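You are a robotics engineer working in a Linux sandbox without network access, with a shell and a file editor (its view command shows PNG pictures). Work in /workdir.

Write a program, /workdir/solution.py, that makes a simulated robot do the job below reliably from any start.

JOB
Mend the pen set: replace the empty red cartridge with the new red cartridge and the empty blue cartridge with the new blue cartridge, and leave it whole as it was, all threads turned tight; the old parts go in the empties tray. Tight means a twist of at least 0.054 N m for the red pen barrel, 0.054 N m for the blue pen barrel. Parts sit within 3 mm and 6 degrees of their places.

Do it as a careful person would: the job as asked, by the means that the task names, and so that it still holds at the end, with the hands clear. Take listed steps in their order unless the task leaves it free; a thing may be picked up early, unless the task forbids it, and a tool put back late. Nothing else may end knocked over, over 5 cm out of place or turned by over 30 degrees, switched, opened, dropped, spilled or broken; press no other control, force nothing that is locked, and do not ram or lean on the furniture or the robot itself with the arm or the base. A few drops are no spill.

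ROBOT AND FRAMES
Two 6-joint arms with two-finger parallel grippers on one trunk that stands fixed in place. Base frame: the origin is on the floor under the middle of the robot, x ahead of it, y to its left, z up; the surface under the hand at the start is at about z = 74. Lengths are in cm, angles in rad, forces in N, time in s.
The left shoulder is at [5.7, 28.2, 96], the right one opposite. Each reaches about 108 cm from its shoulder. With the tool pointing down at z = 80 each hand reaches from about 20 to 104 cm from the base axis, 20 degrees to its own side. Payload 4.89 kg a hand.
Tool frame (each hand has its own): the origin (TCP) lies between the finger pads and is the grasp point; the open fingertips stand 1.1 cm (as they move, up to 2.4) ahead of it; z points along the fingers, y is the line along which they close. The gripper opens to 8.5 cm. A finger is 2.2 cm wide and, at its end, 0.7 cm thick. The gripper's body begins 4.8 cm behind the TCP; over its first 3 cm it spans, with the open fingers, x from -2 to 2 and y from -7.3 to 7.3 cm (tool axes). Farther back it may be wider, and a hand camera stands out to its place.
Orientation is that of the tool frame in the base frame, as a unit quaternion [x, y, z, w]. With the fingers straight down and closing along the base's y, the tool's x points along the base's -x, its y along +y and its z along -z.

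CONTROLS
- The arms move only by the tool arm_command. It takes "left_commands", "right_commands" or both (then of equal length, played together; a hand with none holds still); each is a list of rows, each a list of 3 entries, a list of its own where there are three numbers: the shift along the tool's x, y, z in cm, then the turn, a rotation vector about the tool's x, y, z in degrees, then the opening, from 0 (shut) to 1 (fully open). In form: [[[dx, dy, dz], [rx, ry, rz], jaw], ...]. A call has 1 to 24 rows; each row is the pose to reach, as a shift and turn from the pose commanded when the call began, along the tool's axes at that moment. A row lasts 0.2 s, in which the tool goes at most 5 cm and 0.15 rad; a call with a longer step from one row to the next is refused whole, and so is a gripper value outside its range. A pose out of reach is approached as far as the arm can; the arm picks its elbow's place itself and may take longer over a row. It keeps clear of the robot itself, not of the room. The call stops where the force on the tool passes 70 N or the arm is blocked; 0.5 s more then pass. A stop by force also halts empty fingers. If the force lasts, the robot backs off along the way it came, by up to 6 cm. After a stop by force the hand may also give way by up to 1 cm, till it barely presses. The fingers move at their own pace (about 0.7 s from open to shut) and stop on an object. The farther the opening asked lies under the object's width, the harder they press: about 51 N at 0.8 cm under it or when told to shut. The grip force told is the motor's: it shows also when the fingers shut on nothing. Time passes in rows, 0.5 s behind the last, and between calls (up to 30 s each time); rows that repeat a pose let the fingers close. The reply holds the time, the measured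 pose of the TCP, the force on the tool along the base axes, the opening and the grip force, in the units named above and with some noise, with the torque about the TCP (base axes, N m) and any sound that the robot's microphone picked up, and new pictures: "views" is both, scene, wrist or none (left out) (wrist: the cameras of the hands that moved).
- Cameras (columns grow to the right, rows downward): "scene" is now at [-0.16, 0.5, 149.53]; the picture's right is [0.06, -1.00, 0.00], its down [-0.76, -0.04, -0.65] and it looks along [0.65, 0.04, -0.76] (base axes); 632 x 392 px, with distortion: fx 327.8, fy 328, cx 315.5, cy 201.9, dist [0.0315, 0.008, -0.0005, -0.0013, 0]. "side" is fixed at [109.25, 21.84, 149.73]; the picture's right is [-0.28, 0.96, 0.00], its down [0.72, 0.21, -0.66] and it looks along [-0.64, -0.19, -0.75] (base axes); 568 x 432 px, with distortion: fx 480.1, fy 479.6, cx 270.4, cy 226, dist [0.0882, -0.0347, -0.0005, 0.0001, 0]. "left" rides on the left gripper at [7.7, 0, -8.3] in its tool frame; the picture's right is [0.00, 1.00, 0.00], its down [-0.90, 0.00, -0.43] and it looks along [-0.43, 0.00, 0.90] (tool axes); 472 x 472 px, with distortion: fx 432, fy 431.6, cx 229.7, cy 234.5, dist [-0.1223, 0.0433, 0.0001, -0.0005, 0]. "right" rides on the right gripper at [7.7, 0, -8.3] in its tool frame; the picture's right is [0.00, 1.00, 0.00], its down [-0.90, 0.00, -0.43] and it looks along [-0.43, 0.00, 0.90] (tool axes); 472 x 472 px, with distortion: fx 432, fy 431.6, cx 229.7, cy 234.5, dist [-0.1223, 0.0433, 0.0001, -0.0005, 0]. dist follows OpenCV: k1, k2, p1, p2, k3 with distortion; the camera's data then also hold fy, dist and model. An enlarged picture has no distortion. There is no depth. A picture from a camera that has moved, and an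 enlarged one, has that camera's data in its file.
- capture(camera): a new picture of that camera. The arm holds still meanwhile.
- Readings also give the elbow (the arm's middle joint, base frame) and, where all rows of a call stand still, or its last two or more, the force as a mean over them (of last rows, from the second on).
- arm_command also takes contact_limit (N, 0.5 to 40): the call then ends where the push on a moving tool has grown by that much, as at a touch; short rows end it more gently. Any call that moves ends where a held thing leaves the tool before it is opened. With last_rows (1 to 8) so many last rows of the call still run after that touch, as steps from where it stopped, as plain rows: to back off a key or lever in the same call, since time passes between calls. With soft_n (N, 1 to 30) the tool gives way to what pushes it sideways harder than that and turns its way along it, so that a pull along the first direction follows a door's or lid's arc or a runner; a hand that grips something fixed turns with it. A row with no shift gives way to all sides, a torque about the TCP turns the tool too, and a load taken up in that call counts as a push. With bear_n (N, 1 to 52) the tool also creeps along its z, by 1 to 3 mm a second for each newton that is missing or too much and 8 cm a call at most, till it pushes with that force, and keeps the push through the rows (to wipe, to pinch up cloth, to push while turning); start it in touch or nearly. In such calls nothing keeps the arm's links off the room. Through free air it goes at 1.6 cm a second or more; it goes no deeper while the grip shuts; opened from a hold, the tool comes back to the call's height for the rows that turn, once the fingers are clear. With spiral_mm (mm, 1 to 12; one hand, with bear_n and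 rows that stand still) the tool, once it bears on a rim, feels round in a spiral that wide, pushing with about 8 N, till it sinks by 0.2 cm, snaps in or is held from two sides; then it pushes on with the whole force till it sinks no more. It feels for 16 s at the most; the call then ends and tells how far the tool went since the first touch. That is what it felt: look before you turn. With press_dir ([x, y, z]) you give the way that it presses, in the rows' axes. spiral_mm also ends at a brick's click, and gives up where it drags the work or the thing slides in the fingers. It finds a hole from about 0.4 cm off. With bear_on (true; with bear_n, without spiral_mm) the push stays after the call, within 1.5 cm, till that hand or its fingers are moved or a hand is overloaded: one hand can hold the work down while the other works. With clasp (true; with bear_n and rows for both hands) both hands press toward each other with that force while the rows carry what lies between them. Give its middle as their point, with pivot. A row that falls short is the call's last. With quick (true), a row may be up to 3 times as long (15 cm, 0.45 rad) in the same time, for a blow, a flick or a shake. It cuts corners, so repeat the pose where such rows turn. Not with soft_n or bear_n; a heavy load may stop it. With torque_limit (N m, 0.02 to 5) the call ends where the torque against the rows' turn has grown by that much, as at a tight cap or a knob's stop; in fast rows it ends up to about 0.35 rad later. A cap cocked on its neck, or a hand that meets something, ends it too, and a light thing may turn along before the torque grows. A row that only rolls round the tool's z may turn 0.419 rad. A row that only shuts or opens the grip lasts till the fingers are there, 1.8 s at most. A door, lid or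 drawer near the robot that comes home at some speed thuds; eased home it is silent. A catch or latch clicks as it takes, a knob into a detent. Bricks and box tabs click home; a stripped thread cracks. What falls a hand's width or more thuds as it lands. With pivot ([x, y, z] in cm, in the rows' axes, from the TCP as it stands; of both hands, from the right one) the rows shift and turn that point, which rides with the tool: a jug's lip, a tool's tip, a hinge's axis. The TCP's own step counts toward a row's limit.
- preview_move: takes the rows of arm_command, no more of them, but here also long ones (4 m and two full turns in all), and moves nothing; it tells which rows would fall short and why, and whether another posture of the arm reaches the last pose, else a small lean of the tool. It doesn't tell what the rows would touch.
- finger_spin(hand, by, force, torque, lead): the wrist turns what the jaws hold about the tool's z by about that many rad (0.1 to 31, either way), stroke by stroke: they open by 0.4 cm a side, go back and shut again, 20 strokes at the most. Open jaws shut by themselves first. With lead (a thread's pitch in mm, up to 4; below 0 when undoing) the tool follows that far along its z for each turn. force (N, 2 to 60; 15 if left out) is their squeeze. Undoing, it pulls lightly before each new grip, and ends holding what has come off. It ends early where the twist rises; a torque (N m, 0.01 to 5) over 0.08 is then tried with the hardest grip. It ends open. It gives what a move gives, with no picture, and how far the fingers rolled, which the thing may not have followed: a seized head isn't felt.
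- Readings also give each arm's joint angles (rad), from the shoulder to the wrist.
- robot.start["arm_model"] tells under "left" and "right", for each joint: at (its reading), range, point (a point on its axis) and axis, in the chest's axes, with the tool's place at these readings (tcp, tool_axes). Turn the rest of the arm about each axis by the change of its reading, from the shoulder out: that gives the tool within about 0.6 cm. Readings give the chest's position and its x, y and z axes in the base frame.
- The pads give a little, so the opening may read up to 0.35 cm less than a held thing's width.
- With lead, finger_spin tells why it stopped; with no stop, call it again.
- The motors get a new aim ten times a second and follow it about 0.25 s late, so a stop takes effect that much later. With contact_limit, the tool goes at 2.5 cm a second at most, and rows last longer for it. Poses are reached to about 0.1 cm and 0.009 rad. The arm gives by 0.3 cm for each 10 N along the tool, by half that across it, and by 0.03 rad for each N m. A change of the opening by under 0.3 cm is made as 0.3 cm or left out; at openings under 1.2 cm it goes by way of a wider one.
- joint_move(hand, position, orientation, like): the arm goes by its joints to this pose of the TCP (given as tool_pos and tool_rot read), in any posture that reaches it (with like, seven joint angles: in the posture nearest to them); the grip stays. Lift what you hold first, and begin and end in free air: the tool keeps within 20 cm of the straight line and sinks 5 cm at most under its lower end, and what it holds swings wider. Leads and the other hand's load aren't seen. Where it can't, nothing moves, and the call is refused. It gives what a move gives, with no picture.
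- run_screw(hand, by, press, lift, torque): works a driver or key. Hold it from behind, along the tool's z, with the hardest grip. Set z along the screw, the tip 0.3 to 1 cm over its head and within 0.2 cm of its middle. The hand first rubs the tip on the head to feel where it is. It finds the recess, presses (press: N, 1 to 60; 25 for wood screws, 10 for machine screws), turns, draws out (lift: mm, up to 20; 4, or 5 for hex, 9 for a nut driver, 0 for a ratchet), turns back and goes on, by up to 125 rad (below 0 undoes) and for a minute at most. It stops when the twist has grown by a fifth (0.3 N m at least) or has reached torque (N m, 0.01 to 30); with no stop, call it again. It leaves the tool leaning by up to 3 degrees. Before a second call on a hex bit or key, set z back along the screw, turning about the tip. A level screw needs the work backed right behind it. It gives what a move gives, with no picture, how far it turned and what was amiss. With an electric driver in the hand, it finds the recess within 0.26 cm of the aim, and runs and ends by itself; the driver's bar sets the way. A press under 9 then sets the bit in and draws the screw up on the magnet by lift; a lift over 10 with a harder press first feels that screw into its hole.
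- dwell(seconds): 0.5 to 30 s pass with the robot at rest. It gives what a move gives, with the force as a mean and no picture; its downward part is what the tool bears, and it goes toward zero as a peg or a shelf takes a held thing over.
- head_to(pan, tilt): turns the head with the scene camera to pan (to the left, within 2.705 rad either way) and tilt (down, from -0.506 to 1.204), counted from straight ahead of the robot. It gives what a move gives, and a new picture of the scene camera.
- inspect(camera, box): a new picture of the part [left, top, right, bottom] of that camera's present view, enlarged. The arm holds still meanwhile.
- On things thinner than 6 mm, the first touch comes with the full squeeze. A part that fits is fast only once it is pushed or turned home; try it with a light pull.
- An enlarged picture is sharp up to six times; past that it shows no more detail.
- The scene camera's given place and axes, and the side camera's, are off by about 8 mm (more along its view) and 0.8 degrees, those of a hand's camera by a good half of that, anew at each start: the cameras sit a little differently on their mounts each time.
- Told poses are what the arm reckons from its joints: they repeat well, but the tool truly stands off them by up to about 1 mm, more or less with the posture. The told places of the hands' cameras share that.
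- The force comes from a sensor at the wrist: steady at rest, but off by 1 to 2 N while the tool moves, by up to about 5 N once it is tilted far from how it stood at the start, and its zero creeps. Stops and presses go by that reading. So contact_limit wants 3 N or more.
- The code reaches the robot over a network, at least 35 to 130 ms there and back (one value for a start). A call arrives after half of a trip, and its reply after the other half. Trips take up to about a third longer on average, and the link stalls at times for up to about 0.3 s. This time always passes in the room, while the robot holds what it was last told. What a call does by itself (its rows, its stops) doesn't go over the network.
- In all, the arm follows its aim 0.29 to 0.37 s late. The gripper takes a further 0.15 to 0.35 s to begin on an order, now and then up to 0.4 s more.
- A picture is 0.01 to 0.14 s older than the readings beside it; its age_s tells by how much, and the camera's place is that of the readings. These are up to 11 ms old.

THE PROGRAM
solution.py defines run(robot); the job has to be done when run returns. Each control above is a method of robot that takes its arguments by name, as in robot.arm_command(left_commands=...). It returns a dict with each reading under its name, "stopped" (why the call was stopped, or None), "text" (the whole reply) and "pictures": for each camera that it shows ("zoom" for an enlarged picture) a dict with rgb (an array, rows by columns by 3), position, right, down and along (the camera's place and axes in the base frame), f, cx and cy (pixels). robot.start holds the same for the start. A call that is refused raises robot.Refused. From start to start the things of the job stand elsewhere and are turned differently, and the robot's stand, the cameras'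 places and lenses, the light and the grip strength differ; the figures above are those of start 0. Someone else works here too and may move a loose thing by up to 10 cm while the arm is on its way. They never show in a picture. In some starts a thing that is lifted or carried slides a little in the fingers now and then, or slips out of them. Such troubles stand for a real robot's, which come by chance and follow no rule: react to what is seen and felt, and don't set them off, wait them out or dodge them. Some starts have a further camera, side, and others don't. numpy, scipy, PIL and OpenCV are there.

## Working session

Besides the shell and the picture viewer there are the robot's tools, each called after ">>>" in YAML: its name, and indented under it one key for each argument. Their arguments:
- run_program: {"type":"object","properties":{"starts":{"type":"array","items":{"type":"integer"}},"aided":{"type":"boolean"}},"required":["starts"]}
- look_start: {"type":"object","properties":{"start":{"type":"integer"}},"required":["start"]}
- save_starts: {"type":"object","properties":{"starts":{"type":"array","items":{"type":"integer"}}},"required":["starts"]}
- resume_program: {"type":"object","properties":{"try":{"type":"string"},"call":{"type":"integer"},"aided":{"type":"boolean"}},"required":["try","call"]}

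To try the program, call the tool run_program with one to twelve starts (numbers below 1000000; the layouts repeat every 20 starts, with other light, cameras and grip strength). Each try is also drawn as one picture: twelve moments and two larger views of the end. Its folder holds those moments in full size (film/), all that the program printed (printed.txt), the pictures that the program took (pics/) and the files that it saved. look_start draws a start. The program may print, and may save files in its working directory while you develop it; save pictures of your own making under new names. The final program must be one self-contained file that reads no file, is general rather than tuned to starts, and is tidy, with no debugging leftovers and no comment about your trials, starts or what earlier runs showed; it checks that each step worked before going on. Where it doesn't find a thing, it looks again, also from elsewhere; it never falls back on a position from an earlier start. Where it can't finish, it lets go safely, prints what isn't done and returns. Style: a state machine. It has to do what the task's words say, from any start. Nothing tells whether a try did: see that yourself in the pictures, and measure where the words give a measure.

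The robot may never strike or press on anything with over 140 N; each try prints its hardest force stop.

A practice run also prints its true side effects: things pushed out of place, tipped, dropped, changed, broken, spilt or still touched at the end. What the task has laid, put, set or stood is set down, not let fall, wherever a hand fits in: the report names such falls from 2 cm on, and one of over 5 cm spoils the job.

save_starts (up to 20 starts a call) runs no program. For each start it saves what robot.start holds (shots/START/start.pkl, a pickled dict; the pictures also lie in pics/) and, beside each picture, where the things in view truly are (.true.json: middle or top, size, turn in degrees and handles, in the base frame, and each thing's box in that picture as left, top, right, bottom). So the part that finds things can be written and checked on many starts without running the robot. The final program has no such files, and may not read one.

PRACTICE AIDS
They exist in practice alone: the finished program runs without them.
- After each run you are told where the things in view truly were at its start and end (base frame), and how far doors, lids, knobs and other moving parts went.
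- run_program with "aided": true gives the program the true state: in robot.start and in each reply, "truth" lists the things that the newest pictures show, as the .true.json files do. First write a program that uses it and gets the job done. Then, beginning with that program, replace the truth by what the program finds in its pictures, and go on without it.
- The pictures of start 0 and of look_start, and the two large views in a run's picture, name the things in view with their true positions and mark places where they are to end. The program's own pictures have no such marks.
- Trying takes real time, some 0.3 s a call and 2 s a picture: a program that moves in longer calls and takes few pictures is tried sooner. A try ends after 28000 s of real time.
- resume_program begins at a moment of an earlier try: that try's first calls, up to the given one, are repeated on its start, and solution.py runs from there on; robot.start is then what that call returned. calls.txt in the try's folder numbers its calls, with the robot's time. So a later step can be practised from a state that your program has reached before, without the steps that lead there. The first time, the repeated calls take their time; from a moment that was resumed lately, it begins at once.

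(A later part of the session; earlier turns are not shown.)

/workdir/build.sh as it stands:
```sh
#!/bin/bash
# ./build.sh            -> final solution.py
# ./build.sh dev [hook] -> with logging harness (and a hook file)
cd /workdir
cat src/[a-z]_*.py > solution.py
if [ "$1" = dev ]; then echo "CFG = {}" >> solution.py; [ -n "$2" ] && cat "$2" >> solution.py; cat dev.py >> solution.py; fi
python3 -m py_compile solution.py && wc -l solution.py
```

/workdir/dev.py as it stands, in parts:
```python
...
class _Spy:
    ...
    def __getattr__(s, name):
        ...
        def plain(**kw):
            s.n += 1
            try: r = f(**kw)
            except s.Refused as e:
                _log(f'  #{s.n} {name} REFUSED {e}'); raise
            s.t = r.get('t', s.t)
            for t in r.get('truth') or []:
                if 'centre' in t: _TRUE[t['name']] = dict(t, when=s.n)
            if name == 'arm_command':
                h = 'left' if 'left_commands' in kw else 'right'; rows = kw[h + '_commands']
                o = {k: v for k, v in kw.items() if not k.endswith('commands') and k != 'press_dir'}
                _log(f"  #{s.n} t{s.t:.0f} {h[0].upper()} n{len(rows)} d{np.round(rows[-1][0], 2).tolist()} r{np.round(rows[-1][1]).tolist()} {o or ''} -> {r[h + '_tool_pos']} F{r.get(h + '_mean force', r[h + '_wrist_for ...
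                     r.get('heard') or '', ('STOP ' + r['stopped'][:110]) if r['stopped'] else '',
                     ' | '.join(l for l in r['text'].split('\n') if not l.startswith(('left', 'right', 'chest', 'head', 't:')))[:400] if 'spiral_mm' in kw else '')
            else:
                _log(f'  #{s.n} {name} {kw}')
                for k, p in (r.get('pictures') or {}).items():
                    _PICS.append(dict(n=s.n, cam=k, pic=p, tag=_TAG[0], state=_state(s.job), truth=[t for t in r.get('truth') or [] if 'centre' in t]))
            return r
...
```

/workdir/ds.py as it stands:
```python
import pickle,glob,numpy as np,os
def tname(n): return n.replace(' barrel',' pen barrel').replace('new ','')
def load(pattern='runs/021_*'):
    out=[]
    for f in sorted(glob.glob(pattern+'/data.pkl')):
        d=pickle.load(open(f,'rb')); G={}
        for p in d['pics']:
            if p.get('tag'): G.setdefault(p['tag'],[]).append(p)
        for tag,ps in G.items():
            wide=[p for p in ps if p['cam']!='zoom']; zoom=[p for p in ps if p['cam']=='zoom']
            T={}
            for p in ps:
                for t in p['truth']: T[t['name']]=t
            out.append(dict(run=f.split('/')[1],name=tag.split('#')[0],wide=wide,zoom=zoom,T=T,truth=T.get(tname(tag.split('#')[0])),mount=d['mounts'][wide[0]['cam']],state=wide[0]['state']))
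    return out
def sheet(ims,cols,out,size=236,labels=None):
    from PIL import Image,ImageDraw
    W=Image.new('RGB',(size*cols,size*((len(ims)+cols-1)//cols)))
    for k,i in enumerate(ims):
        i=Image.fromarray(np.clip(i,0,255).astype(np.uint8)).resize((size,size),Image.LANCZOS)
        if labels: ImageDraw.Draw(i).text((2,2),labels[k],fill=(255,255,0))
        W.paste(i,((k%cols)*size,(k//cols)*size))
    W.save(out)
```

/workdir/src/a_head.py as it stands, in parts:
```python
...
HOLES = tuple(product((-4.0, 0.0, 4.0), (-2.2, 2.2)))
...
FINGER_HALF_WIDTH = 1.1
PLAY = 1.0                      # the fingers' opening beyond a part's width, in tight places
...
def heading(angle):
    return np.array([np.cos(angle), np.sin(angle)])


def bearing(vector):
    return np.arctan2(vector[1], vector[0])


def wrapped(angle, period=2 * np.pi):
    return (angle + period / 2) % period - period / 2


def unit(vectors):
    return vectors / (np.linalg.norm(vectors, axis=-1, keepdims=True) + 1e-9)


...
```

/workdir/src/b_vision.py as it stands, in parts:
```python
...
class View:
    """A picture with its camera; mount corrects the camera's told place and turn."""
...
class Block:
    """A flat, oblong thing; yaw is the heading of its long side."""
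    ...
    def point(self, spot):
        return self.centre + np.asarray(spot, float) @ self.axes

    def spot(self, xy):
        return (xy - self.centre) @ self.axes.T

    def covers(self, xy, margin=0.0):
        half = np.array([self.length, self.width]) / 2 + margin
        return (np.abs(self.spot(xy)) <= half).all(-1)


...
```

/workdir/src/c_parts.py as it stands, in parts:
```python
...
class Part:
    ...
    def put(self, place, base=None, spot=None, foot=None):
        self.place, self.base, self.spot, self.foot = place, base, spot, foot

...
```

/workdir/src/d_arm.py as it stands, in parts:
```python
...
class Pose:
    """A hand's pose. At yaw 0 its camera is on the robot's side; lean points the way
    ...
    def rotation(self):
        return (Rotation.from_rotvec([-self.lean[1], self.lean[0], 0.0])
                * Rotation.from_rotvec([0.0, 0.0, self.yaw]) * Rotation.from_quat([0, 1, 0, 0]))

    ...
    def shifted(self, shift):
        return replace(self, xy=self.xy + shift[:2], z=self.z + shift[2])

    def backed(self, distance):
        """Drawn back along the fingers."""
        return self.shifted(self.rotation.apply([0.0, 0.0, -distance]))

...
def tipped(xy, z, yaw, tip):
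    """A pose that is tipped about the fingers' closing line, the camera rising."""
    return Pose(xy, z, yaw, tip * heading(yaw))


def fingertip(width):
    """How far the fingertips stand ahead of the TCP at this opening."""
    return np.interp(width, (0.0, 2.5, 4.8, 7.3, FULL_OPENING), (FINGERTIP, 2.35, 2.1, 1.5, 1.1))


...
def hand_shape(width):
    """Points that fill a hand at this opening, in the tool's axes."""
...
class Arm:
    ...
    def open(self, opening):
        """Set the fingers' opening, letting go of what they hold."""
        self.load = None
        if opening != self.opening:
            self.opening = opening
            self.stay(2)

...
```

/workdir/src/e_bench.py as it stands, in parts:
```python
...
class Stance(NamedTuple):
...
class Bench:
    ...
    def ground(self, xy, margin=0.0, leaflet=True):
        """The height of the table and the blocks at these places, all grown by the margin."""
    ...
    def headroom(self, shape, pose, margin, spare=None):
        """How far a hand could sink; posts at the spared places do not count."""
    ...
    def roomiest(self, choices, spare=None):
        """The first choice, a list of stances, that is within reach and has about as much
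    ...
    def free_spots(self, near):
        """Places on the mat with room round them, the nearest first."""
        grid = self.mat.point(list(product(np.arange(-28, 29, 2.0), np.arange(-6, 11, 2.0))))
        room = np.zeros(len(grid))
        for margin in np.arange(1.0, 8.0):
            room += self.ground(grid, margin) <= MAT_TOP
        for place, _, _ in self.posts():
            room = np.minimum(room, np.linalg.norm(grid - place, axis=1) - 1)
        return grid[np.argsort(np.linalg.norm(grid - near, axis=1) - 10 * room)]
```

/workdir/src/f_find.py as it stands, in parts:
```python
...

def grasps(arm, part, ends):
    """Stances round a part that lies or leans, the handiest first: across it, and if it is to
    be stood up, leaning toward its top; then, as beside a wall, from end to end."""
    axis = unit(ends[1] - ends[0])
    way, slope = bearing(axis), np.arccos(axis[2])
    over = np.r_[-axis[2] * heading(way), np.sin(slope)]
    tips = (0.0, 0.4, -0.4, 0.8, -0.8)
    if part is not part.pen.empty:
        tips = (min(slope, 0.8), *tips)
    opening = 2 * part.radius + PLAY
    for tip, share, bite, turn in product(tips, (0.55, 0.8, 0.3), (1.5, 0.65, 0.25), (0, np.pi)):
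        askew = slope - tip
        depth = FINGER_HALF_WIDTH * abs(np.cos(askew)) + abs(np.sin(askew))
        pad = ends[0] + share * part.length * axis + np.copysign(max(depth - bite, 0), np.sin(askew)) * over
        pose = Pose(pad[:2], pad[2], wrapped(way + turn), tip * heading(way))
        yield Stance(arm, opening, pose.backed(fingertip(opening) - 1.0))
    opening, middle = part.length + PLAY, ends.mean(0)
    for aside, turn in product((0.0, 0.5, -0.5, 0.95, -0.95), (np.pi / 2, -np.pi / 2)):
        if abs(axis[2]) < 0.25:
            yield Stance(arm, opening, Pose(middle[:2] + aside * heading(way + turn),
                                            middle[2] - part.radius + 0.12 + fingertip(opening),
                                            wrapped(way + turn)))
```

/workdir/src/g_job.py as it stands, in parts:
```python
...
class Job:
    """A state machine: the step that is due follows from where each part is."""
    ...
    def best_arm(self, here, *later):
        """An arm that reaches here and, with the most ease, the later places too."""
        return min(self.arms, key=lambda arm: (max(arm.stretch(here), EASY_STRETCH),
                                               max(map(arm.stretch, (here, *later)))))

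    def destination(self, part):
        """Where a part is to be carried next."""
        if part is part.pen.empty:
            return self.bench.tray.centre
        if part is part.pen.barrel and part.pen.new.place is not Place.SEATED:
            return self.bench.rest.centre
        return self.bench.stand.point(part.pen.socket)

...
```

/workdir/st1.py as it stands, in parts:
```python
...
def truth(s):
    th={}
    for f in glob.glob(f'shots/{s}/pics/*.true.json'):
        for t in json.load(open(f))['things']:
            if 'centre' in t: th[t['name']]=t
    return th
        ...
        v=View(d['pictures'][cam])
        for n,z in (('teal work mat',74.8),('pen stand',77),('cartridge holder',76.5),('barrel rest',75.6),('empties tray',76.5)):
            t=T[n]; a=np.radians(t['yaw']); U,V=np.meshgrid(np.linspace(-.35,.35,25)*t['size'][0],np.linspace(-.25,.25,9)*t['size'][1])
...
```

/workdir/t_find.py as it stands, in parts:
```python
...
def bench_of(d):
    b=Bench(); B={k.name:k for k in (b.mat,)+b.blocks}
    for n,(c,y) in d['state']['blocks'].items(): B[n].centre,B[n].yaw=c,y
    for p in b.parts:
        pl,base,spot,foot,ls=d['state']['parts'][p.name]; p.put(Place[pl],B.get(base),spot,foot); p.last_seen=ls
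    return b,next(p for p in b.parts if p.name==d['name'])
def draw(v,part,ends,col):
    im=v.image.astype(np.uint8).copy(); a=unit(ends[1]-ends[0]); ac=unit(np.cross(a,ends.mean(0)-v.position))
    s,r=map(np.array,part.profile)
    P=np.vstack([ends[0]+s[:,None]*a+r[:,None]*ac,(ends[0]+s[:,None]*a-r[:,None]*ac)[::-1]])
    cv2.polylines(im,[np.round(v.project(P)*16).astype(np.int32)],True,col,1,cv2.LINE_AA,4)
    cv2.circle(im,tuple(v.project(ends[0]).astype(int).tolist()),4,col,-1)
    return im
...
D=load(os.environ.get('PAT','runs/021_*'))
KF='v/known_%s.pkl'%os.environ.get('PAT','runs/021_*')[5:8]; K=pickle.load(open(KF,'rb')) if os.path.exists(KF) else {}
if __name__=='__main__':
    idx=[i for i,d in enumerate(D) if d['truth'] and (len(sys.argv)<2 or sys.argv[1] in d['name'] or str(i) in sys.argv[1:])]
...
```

```bash
cd /workdir && cat > t_grasp.py <<'EOF'
import sys,time
from t_find import *
class Fake:
    def __init__(s,n): s.start=pickle.load(open(f'shots/{n}/start.pkl','rb'))
def one(i):
    d=D[i]; b,part=bench_of(d); n=int(d['run'].split('start')[1])%20
    job=Job(Fake(n)); job.bench=b
    for k in b.blocks:
        t=d['T'].get(k.name)
        if t: k.put(t['centre'][:2],np.radians(t['yaw']))
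    ends=K[i].copy(); t0=time.time()
    level = b.ground(ends.mean(0)[:2], -0.2, leaflet=False) + part.radius
    if np.abs(ends[:, 2] - level).max() < 0.45: ends[:, 2] = level
    ax=unit(ends[1]-ends[0]); on=[k.name for k in b.blocks if k.covers(ends.mean(0)[:2])] or ['mat' if b.mat.covers(ends.mean(0)[:2]) else 'table']
    txt='%2d %-4s %-10s slope %3.0f z %.1f on %-8s spot %s'%(i,d['run'][9:],d['name'][:10],np.degrees(np.arccos(ax[2])),ends[:,2].mean(),on[0][-8:],np.round(b.mat.spot(ends.mean(0)[:2])))
    if ax[2]>0.98: return txt+' upright'
    arm=job.best_arm(ends.mean(0)[:2],job.destination(part))
    behind = -b.mat.spot(ends[:, :2])[:, 1].min() + part.radius
    b.leaflet_foot = max(b.leaflet_foot, behind)
    G=[[g] for g in grasps(arm,part,ends)]; sp=np.linspace(*ends[:,:2],9)
    c=b.roomiest(G,sp)
    if c is None: return txt+' NO GRASP'
    _,o,p=c[0]; m=max(m for m in (1,.6,.3,.1) if b.headroom(hand_shape(o),p,m,sp)>=0)
    txt+=' | #%d open %.1f lean %.2f yaw %.1f margin %.1f (%.1fs)'%([g is c for g in G].index(True),o,np.hypot(*p.lean),p.yaw,m,time.time()-t0)
    arm.load=part; arm.span=o-PLAY; arm.ends=p.rotation.inv().apply(ends-p.position); 
    job.use=lambda a:a; job.locate=lambda *a,**k:None; out=[]
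    arm.readings[arm.name+'_tool_pos']=p.position
    job.let_down=lambda ch: out.append(b.roomiest(ch)); t0=time.time()
    (job.discard if part is part.pen.empty else job.set_down)(part)
    if out[0] is None: return txt+' NO PUT'
    q=out[0][0].pose
    return txt+' put %s lean %.2f up %.2f (%.1fs)'%(np.round(b.mat.spot(q.xy)),np.hypot(*q.lean),q.rotation.apply(unit(arm.ends[1]-arm.ends[0]))[2],time.time()-t0)
if __name__=='__main__':
    idx=[i for i in K if len(sys.argv)<2 or sys.argv[1] in D[i]['name'] or str(i) in sys.argv[1:]]
    with Pool(2) as p:
        for t in p.map(one,sorted(idx)): print(t)
EOF
OMP_NUM_THREADS=1 python3 t_grasp.py
```

```text
 0 10   new red ca slope  90 z 75.2 on mat      spot [-10.   2.] | #22 open 1.7 lean 0.00 yaw -1.6 margin 1.0 (0.0s) put [-2. 10.] lean 0.00 up -0.00 (0.1s)
 1 10   new blue c slope   6 z 77.2 on e holder spot [-16.  -3.] upright
 2 10   red barrel slope 142 z 78.3 on mat      spot [14.  5.] | #13 open 2.5 lean 0.80 yaw -0.1 margin 1.0 (0.0s) put [8. 6.] lean 0.11 up -0.01 (0.1s)
 3 10   blue barre slope  81 z 75.3 on table    spot [ 22. -15.] | #4 open 2.5 lean 0.80 yaw -2.3 margin 1.0 (0.0s) put [ 8. 10.] lean 0.61 up 1.00 (0.1s)
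 4 10   empty red  slope   2 z 76.8 on mat      spot [12. -1.] upright
 5 10   empty blue slope  90 z 75.2 on mat      spot [10.  4.] | #5 open 1.7 lean 0.00 yaw -0.3 margin 1.0 (0.0s) put [20.  3.] lean 0.00 up 0.00 (0.0s)
 6 11   new red ca slope  90 z 75.2 on mat      spot [ 1. 13.] | #5 open 1.7 lean 0.80 yaw -0.2 margin 1.0 (0.0s) put [-18.  10.] lean 0.77 up 1.00 (0.1s)
 7 11   new blue c slope  90 z 75.2 on mat      spot [-9. -1.] | #22 open 1.7 lean 0.00 yaw 1.9 margin 1.0 (0.0s) put [-16.  10.] lean 0.00 up -0.00 (0.1s)
 8 11   blue barre slope   0 z 78.5 on mat      spot [12. -3.] upright
 9 11   empty red  slope  90 z 75.6 on ies tray spot [17.  4.] | #16 open 1.7 lean 0.00 yaw -1.7 margin 0.6 (0.1s) put [20.  4.] lean 0.55 up -0.52 (0.0s)
10 11   empty blue slope  90 z 75.6 on ies tray spot [22.  4.] | #4 open 1.7 lean 0.00 yaw 1.7 margin 0.6 (0.1s) put [20.  3.] lean 0.00 up 0.00 (0.0s)
11 12   new red ca slope  90 z 75.2 on mat      spot [-8.  4.] | #22 open 1.7 lean 0.00 yaw 1.6 margin 1.0 (0.0s) put [-6.  8.] lean 0.00 up -0.00 (0.1s)
12 13   new red ca slope  90 z 75.2 on mat      spot [-12.  -1.] | #23 open 1.7 lean 0.00 yaw 1.6 margin 1.0 (0.0s) put [-6. 10.] lean 0.00 up 0.00 (0.1s)
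13 13   new blue c slope   2 z 77.2 on e holder spot [-17.  -3.] upright
14 13   red barrel slope  96 z 75.0 on table    spot [ 21. -16.] | #34 open 2.5 lean 0.00 yaw 1.0 margin 1.0 (0.0s) put [-1. 11.] lean 0.11 up -0.00 (0.1s)
15 13   blue barre slope   2 z 80.7 on en stand spot [ 3. -3.] upright
16 13   empty red  slope  90 z 75.6 on ies tray spot [21.  4.] | #16 open 1.7 lean 0.00 yaw 2.2 margin 0.6 (0.1s) put [20.  4.] lean 0.00 up 0.00 (0.0s)
17 13   empty blue slope  90 z 77.4 on en stand spot [ 4. -5.] | #10 open 1.7 lean 0.00 yaw -0.0 margin 1.0 (0.0s) put [20.  3.] lean 0.55 up 0.52 (0.0s)
18 14   new red ca slope  33 z 78.2 on e holder spot [-17.   1.] | #0 open 1.7 lean 0.58 yaw 1.8 margin 1.0 (0.0s) put [-16.  10.] lean 0.00 up 1.00 (0.1s)
19 15   new red ca slope  90 z 77.4 on en stand spot [-2.  2.] NO GRASP
20 15   new blue c slope  90 z 75.2 on mat      spot [-9. -2.] | #22 open 1.7 lean 0.00 yaw 1.8 margin 1.0 (0.0s) put [-6. -6.] lean 0.00 up -0.00 (0.1s)
21 15   red barrel slope   0 z 79.3 on rel rest spot [20. -6.] upright
22 15   blue barre slope  90 z 75.6 on mat      spot [ 9. -6.] | #16 open 2.5 lean 0.80 yaw -1.3 margin 1.0 (0.0s) put [-4. -6.] lean 0.77 up 1.00 (0.1s)
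23 15   empty red  slope  90 z 75.2 on mat      spot [15. 12.] | #4 open 1.7 lean 0.00 yaw 0.0 margin 1.0 (0.0s) put [20.  5.] lean 0.00 up 0.00 (0.0s)
24 15   empty blue slope   1 z 76.8 on mat      spot [11.  4.] upright
25 19   new red ca slope  90 z 76.9 on e holder spot [-17.   0.] NO GRASP
26 19   new blue c slope  29 z 76.6 on mat      spot [-7. -2.] | #64 open 1.7 lean 0.40 yaw 1.5 margin 1.0 (0.1s) put [-6. 12.] lean 0.85 up 1.00 (0.1s)
27 19   red barrel slope  90 z 75.6 on mat      spot [14.  1.] NO GRASP
28 19   blue barre slope 107 z 77.1 on mat      spot [13. -2.] | #34 open 2.5 lean 0.00 yaw 0.8 margin 1.0 (0.0s) put [-5. 12.] lean 0.30 up -0.00 (0.1s)
29 19   empty red  slope  90 z 75.6 on ies tray spot [20.  4.] | #16 open 1.7 lean 0.00 yaw 2.3 margin 0.6 (0.1s) put [20.  4.] lean 0.55 up -0.52 (0.0s)
30 19   empty blue slope  90 z 77.4 on en stand spot [7. 2.] | #5 open 1.7 lean 0.00 yaw -0.3 margin 1.0 (0.0s) put [20.  3.] lean 0.00 up 0.00 (0.0s)
31 2    new red ca slope  20 z 77.3 on e holder spot [-24.   1.] | #10 open 1.7 lean 0.34 yaw 0.7 margin 1.0 (0.0s) put [-14.  11.] lean 0.00 up 1.00 (0.1s)
32 2    new blue c slope  40 z 77.6 on e holder spot [-17.  -3.] | #20 open 1.7 lean 0.00 yaw -2.4 margin 1.0 (0.0s) put [-20.  12.] lean 0.70 up 1.00 (0.1s)
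33 2    red barrel slope   1 z 79.3 on rel rest spot [18. -5.] upright
34 2    blue barre slope   0 z 79.3 on rel rest spot [21. -6.] upright
35 2    empty red  slope  90 z 75.2 on mat      spot [16. 11.] | #4 open 1.7 lean 0.00 yaw 0.3 margin 1.0 (0.0s) put [20.  5.] lean 0.00 up 0.00 (0.0s)
36 2    empty blue slope  90 z 75.6 on ies tray spot [23.  3.] | #4 open 1.7 lean 0.00 yaw 1.7 margin 0.3 (0.2s) put [20.  3.] lean 0.00 up 0.00 (0.0s)
37 3    new red ca slope  10 z 77.1 on e holder spot [-24.   2.] upright
38 3    red barrel slope  90 z 75.6 on mat      spot [11. -7.] | #4 open 2.5 lean 0.80 yaw 1.4 margin 1.0 (0.0s) put [16.  6.] lean 0.77 up 1.00 (0.1s)
39 3    blue barre slope  97 z 74.7 on table    spot [ -7. -15.] NO GRASP
40 3    empty red  slope 102 z 75.5 on ies tray spot [1. 7.] NO GRASP
41 3    empty blue slope 115 z 76.7 on ies tray spot [-2. 10.] NO GRASP
42 4    new red ca slope  90 z 77.4 on en stand spot [-10.   2.] | #70 open 1.7 lean 0.40 yaw 1.7 margin 1.0 (0.1s) put [-15.  10.] lean 0.40 up -0.00 (0.1s)
43 4    new blue c slope  90 z 77.4 on en stand spot [-9. -2.] | #70 open 1.7 lean 0.40 yaw 1.3 margin 0.3 (0.3s) put [-15.  10.] lean 0.40 up -0.00 (0.1s)
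44 4    red barrel slope  72 z 77.4 on mat      spot [19. -2.] | #3 open 2.5 lean 0.80 yaw 0.2 margin 1.0 (0.0s) put [10.  9.] lean 0.45 up 1.00 (0.1s)
45 4    blue barre slope  90 z 76.4 on rel rest spot [18. -8.] | #100 open 2.5 lean 0.80 yaw -1.2 margin 0.6 (0.2s) put [11.  9.] lean 0.80 up -0.00 (0.1s)
46 4    empty red  slope  90 z 75.2 on mat      spot [13.  6.] | #96 open 4.8 lean 0.00 yaw -1.1 margin 0.3 (0.2s) put [20.  3.] lean 0.00 up 0.00 (0.0s)
47 4    empty blue slope 133 z 76.3 on mat      spot [8. 1.] | #10 open 1.7 lean 0.00 yaw 1.4 margin 0.6 (0.1s) put [21.  3.] lean 0.55 up -0.20 (0.0s)
48 5    new red ca slope  90 z 77.4 on en stand spot [-6. -4.] NO GRASP
49 5    red barrel slope 148 z 77.3 on table    spot [ 21. -18.] | #17 open 2.5 lean 0.80 yaw -0.2 margin 1.0 (0.0s) put [8. 6.] lean 0.22 up 0.00 (0.1s)
50 5    blue barre slope  90 z 75.6 on mat      spot [13. -9.] | #53 open 2.5 lean 0.40 yaw -0.3 margin 1.0 (0.0s) put [8. 7.] lean 0.40 up 0.00 (0.1s)
51 5    empty red  slope  90 z 75.6 on ies tray spot [17.  4.] | #65 open 1.7 lean 0.80 yaw -0.5 margin 0.1 (0.1s) put [20.  5.] lean 0.30 up 0.48 (0.0s)
52 5    empty blue slope   1 z 76.8 on mat      spot [11.  1.] upright
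53 9    new red ca slope  90 z 77.4 on en stand spot [-4.  4.] NO GRASP
54 9    new blue c slope  90 z 75.2 on mat      spot [-12.  -0.] | #28 open 1.7 lean 0.00 yaw 2.1 margin 1.0 (0.0s) put [9. 9.] lean 0.00 up -0.00 (0.1s)
55 9    red barrel slope   0 z 79.4 on rel rest spot [20. -6.] upright
56 9    blue barre slope  90 z 75.6 on mat      spot [  9. -12.] | #34 open 2.5 lean 0.00 yaw 1.2 margin 1.0 (0.0s) put [7. 7.] lean 0.00 up -0.00 (0.1s)
57 9    empty red  slope  90 z 75.2 on mat      spot [12.  5.] | #5 open 1.7 lean 0.00 yaw -0.1 margin 1.0 (0.0s) put [20.  4.] lean 0.00 up 0.00 (0.0s)
58 9    empty blue slope  90 z 75.6 on ies tray spot [17.  2.] NO GRASP
```

```bash
cd /workdir && cat > t_show.py <<'EOF'
from t_find import *
ims=[];L=[]
for i in map(int,sys.argv[1:]):
    d=D[i]; b,part=bench_of(d)
    for k in (1,2):
        ims.append(draw(View(d['wide'][k]['pic'],d['mount']),part,K[i],(255,255,0))); L.append(str(i))
sheet(ims,6,'v/m.png',300,L)
EOF
python3 t_show.py 19 25 27 39 48 53 58 46 51
```

```text
(no output)
```

View /workdir/v/m.png

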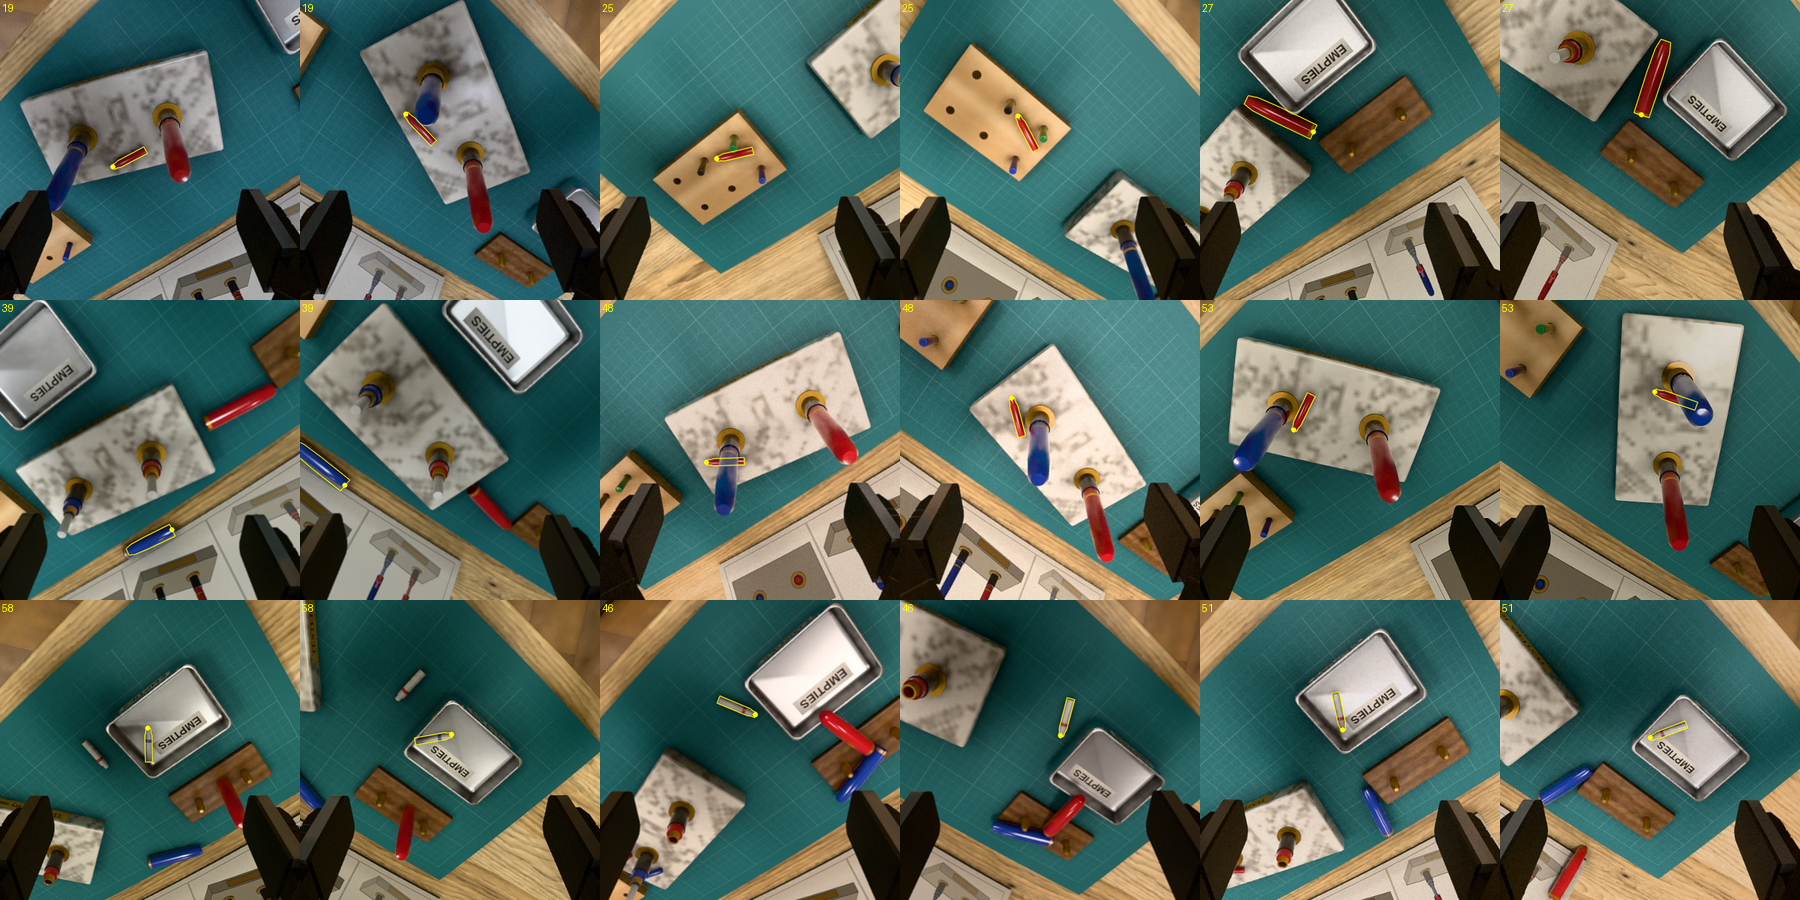

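```bash
cd /workdir && python3 - <<'EOF'
def between(path, a, b, new):
    s=open(path).read(); i=s.index(a); j=s.index(b,i) if b else len(s); open(path,'w').write(s[:i]+new+s[j:])
between('src/f_find.py',"def grasps(",None,'''def grasps(arm, part, ends):
    """Stances round a part that lies or leans, the handiest first: across it, and if it is to
    be stood up, leaning toward its top; then, as beside a wall, from end to end."""
    axis = unit(ends[1] - ends[0])
    way, slope = bearing(axis), np.arccos(axis[2])
    over = np.r_[-axis[2] * heading(way), np.sin(slope)]
    tips = (0.0, 0.25, -0.25, 0.5, -0.5, 0.8, -0.8)
    handy = 0.0 if part is part.pen.empty else min(slope, 0.8)
    opening = 2 * part.radius + PLAY
    for shares, tip in product(((0.55, 0.8, 0.3), (0.95, 0.15)), (handy, *tips)):
        askew = slope - tip
        depth = FINGER_HALF_WIDTH * abs(np.cos(askew)) + abs(np.sin(askew))
        for share, bite, turn in product(shares, (1.5, 0.65, 0.25), (0, np.pi)):
            pad = (ends[0] + share * part.length * axis
                   + np.copysign(max(depth - bite, 0), np.sin(askew)) * over)
            pose = Pose(pad[:2], pad[2], wrapped(way + turn), tip * heading(way))
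            yield Stance(arm, opening, pose.backed(fingertip(opening) - 1.0))
    opening, middle = part.length + PLAY, ends.mean(0)
    for tip, aside, turn in product(tips, (0.0, 0.5, -0.5, 0.95, -0.95), (np.pi / 2, -np.pi / 2)):
        pose = tipped(middle[:2], middle[2], wrapped(way + turn), tip)
        if abs(axis[2]) < 0.25:
            yield Stance(arm, opening, pose.shifted(
                pose.rotation.apply([aside, 0.0, 0.5 * part.radius - fingertip(opening)])))


''')
s=open('src/e_bench.py').read()
s=s.replace("np.arange(-28, 29, 2.0), np.arange(-6, 11, 2.0)","np.arange(-26, 27, 2.0), np.arange(-7, 10, 2.0)")
open('src/e_bench.py','w').write(s)
s=open('t_grasp.py').read()
s=s.replace("    ends=K[i].copy()","    b.holes={h for h in HOLES if any(np.linalg.norm(b.holder.point(h)-t['centre'][:2])<0.8 and t['name']!=tname(part.name) for t in d['T'].values() if 'cartridge' in t['name'])} if os.environ.get('HOLES') else b.holes\n    ends=K[i].copy()")
open('t_grasp.py','w').write(s)
EOF
./build.sh; OMP_NUM_THREADS=1 python3 t_grasp.py 19 25 27 39 48 53 58 46 51 42 43 36 14 49 3;  HOLES=1 OMP_NUM_THREADS=1 python3 t_grasp.py 25
```

```text
1488 solution.py
 3 10   blue barre slope  81 z 75.3 on table    spot [ 22. -15.] | #4 open 2.5 lean 0.80 yaw -2.3 margin 1.0 (0.0s) put [ 8. 11.] lean 0.61 up 1.00 (0.1s)
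14 13   red barrel slope  96 z 75.0 on table    spot [ 21. -16.] | #34 open 2.5 lean 0.00 yaw 1.0 margin 1.0 (0.1s) put [-5. 10.] lean 0.11 up -0.00 (0.1s)
19 15   new red ca slope  90 z 77.4 on en stand spot [-2.  2.] | #277 open 4.8 lean 0.50 yaw -0.2 margin 0.6 (0.5s) put [-4. -6.] lean 0.00 up 0.00 (0.1s)
25 19   new red ca slope  90 z 76.9 on e holder spot [-17.   0.] | #166 open 1.7 lean 0.00 yaw 1.2 margin 0.3 (0.7s) put [-8. 10.] lean 0.00 up -0.00 (0.1s)
27 19   red barrel slope  90 z 75.6 on mat      spot [14.  1.] NO GRASP
36 2    empty blue slope  90 z 75.6 on ies tray spot [23.  3.] | #4 open 1.7 lean 0.00 yaw 1.7 margin 0.3 (0.4s) put [20.  3.] lean 0.00 up 0.00 (0.0s)
39 3    blue barre slope  97 z 74.7 on table    spot [ -7. -15.] NO GRASP
42 4    new red ca slope  90 z 77.4 on en stand spot [-10.   2.] | #70 open 1.7 lean 0.25 yaw 1.7 margin 1.0 (0.1s) put [-16.  10.] lean 0.25 up -0.00 (0.1s)
43 4    new blue c slope  90 z 77.4 on en stand spot [-9. -2.] | #190 open 1.7 lean 0.25 yaw 1.3 margin 0.6 (0.4s) put [-14.   9.] lean 0.25 up -0.00 (0.1s)
46 4    empty red  slope  90 z 75.2 on mat      spot [13.  6.] | #148 open 1.7 lean 0.00 yaw -2.7 margin 0.3 (0.6s) put [20.  3.] lean 0.00 up 0.00 (0.0s)
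48 5    new red ca slope  90 z 77.4 on en stand spot [-6. -4.] | #277 open 4.8 lean 0.50 yaw -0.7 margin 0.6 (0.4s) put [ 2. 10.] lean 0.00 up -0.00 (0.1s)
49 5    red barrel slope 148 z 77.3 on table    spot [ 21. -18.] | #17 open 2.5 lean 0.80 yaw -0.2 margin 1.0 (0.0s) put [8. 7.] lean 0.22 up 0.00 (0.1s)
51 5    empty red  slope  90 z 75.6 on ies tray spot [17.  4.] | #119 open 1.7 lean 0.80 yaw -0.5 margin 0.1 (0.5s) put [20.  5.] lean 0.30 up 0.48 (0.0s)
53 9    new red ca slope  90 z 77.4 on en stand spot [-4.  4.] | #309 open 4.8 lean 0.80 yaw 0.4 margin 0.3 (0.7s) put [8. 8.] lean 0.00 up -0.00 (0.1s)
58 9    empty blue slope  90 z 75.6 on ies tray spot [17.  2.] NO GRASP
25 19   new red ca slope  90 z 76.9 on e holder spot [-17.   0.] | #166 open 1.7 lean 0.00 yaw 1.2 margin 0.3 (0.6s) put [-8. 10.] lean 0.00 up -0.00 (0.1s)
```

```bash
cd /workdir && cat > t_mat.py <<'EOF'
from t_find import *
from st1 import truth
seen=set()
for d in D:
    if d['run'] in seen: continue
    seen.add(d['run']); b,_=bench_of(d); T=truth(int(d['run'].split('start')[1])%20); t=T['teal work mat']
    m=Block('',64,28,0); m.put(t['centre'][:2],np.radians(t['yaw']))
    L=next(v for k,v in T.items() if 'leaflet' in k)
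    print(d['run'],'back edge err',np.round([m.spot(b.mat.point((a,-14)))[1]+14 for a in(-20,0,20)],2),'along',np.round(m.spot(b.mat.centre)[0],2),'leaflet',np.round(m.spot(np.array(L['centre'][:2])),1),L['size'],L['yaw']-t['yaw'],L['tilt'])
EOF
python3 t_mat.py; python3 t_show.py 3 14 49 39 2 28; grep -il leaflet runs/021*/printed.txt runs/021*/*.txt | head
```

```text
Traceback (most recent call last):
  File "/workdir/t_mat.py", line 8, in <module>
    L=next(v for k,v in T.items() if 'leaflet' in k)
StopIteration
```

View /workdir/v/m.png

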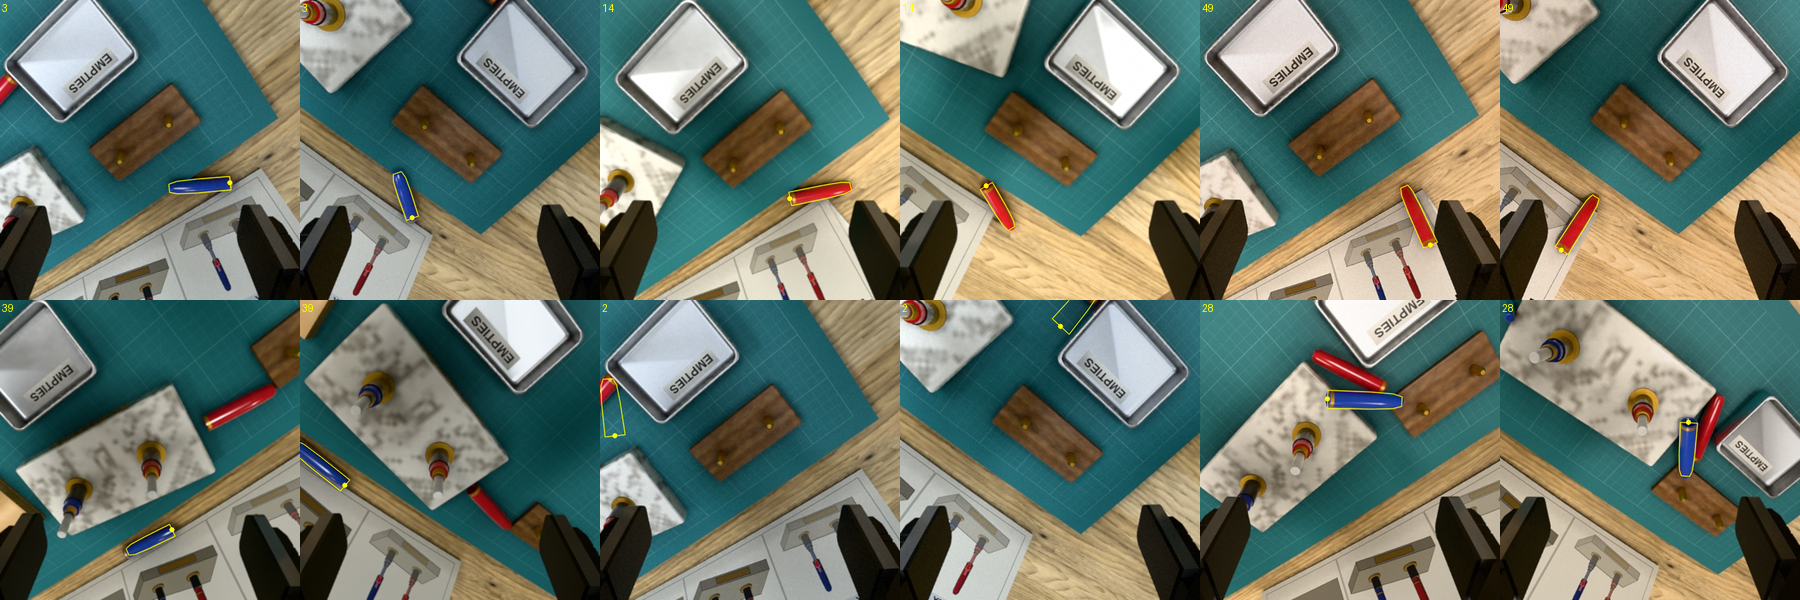

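```bash
cd /workdir && sed -i "s/L=next(v for k,v in T.items() if 'leaflet' in k)/L=next((v for k,v in {**T,**d['T']}.items() if 'leaflet' in k),dict(centre=[0,0],size=0,yaw=0,tilt=0))/" t_mat.py && python3 t_mat.py; grep -h -o '"name": "[^"]*leaflet[^}]*}' shots/{0,1,2,3}/pics/*scene.true.json
```

```text
021_start10 back edge err [-0.27 -0.36 -0.44] along -0.52 leaflet [  6.2 -27.2] [42.0, 19.3, 26.5] -2.0 0
021_start11 back edge err [-0.11 -0.11 -0.11] along 0.2 leaflet [  7.5 -28.7] [42.0, 19.3, 26.5] 6.0 0
021_start12 back edge err [-0.69 -0.66 -0.63] along 0.22 leaflet [ -7.1 -27.6] [42.0, 19.3, 26.5] 1.0 0
021_start13 back edge err [-0.05 -0.09 -0.13] along -0.01 leaflet [ -0.1 -26.2] [42.0, 19.3, 26.5] -2.0 0
021_start14 back edge err [-0.1  -0.44 -0.79] along 0.22 leaflet [ -5.4 -26.6] [42.0, 19.3, 26.5] -3.0 0
021_start15 back edge err [-0.77 -0.77 -0.77] along 0.06 leaflet [ -6.  -25.6] [42.0, 19.3, 26.5] 0.0 0
021_start19 back edge err [-0.58 -0.23  0.12] along -0.04 leaflet [  3.3 -27.1] [42.0, 19.3, 26.5] -2.0 0
021_start2 back edge err [ 0.07 -0.28 -0.63] along -0.09 leaflet [  0.9 -26.6] [42.0, 19.3, 26.5] -1.0 0
021_start3 back edge err [-0.81 -0.81 -0.81] along 0.16 leaflet [ -6.4 -26.8] [42.0, 19.3, 26.5] 0.0 0
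021_start4 back edge err [-0.48 -0.32 -0.16] along -0.28 leaflet [  2.1 -28. ] [42.0, 19.3, 26.5] -4.0 0
021_start5 back edge err [-0.37 -0.43 -0.5 ] along -0.11 leaflet [  1.1 -27.2] [42.0, 19.3, 26.5] -2.0 0
021_start9 back edge err [-0.86 -0.16  0.54] along 0.04 leaflet [ 14.7 -27.3] [42.0, 19.3, 26.5] 1.0 0
"name": "tester pen leaflet", "centre": [89.7, 8.3, 87.3], "size": [42.0, 19.3, 26.5], "yaw": -89.0, "tilt": 0, "foot_top_z": [74.0, 100.5], "box": [241, 67, 380, 169]}
"name": "tester pen leaflet", "centre": [89.2, 0.3, 87.3], "size": [42.0, 19.3, 26.5], "yaw": -91.0, "tilt": 0, "foot_top_z": [74.0, 100.5], "box": [259, 69, 393, 169]}
```

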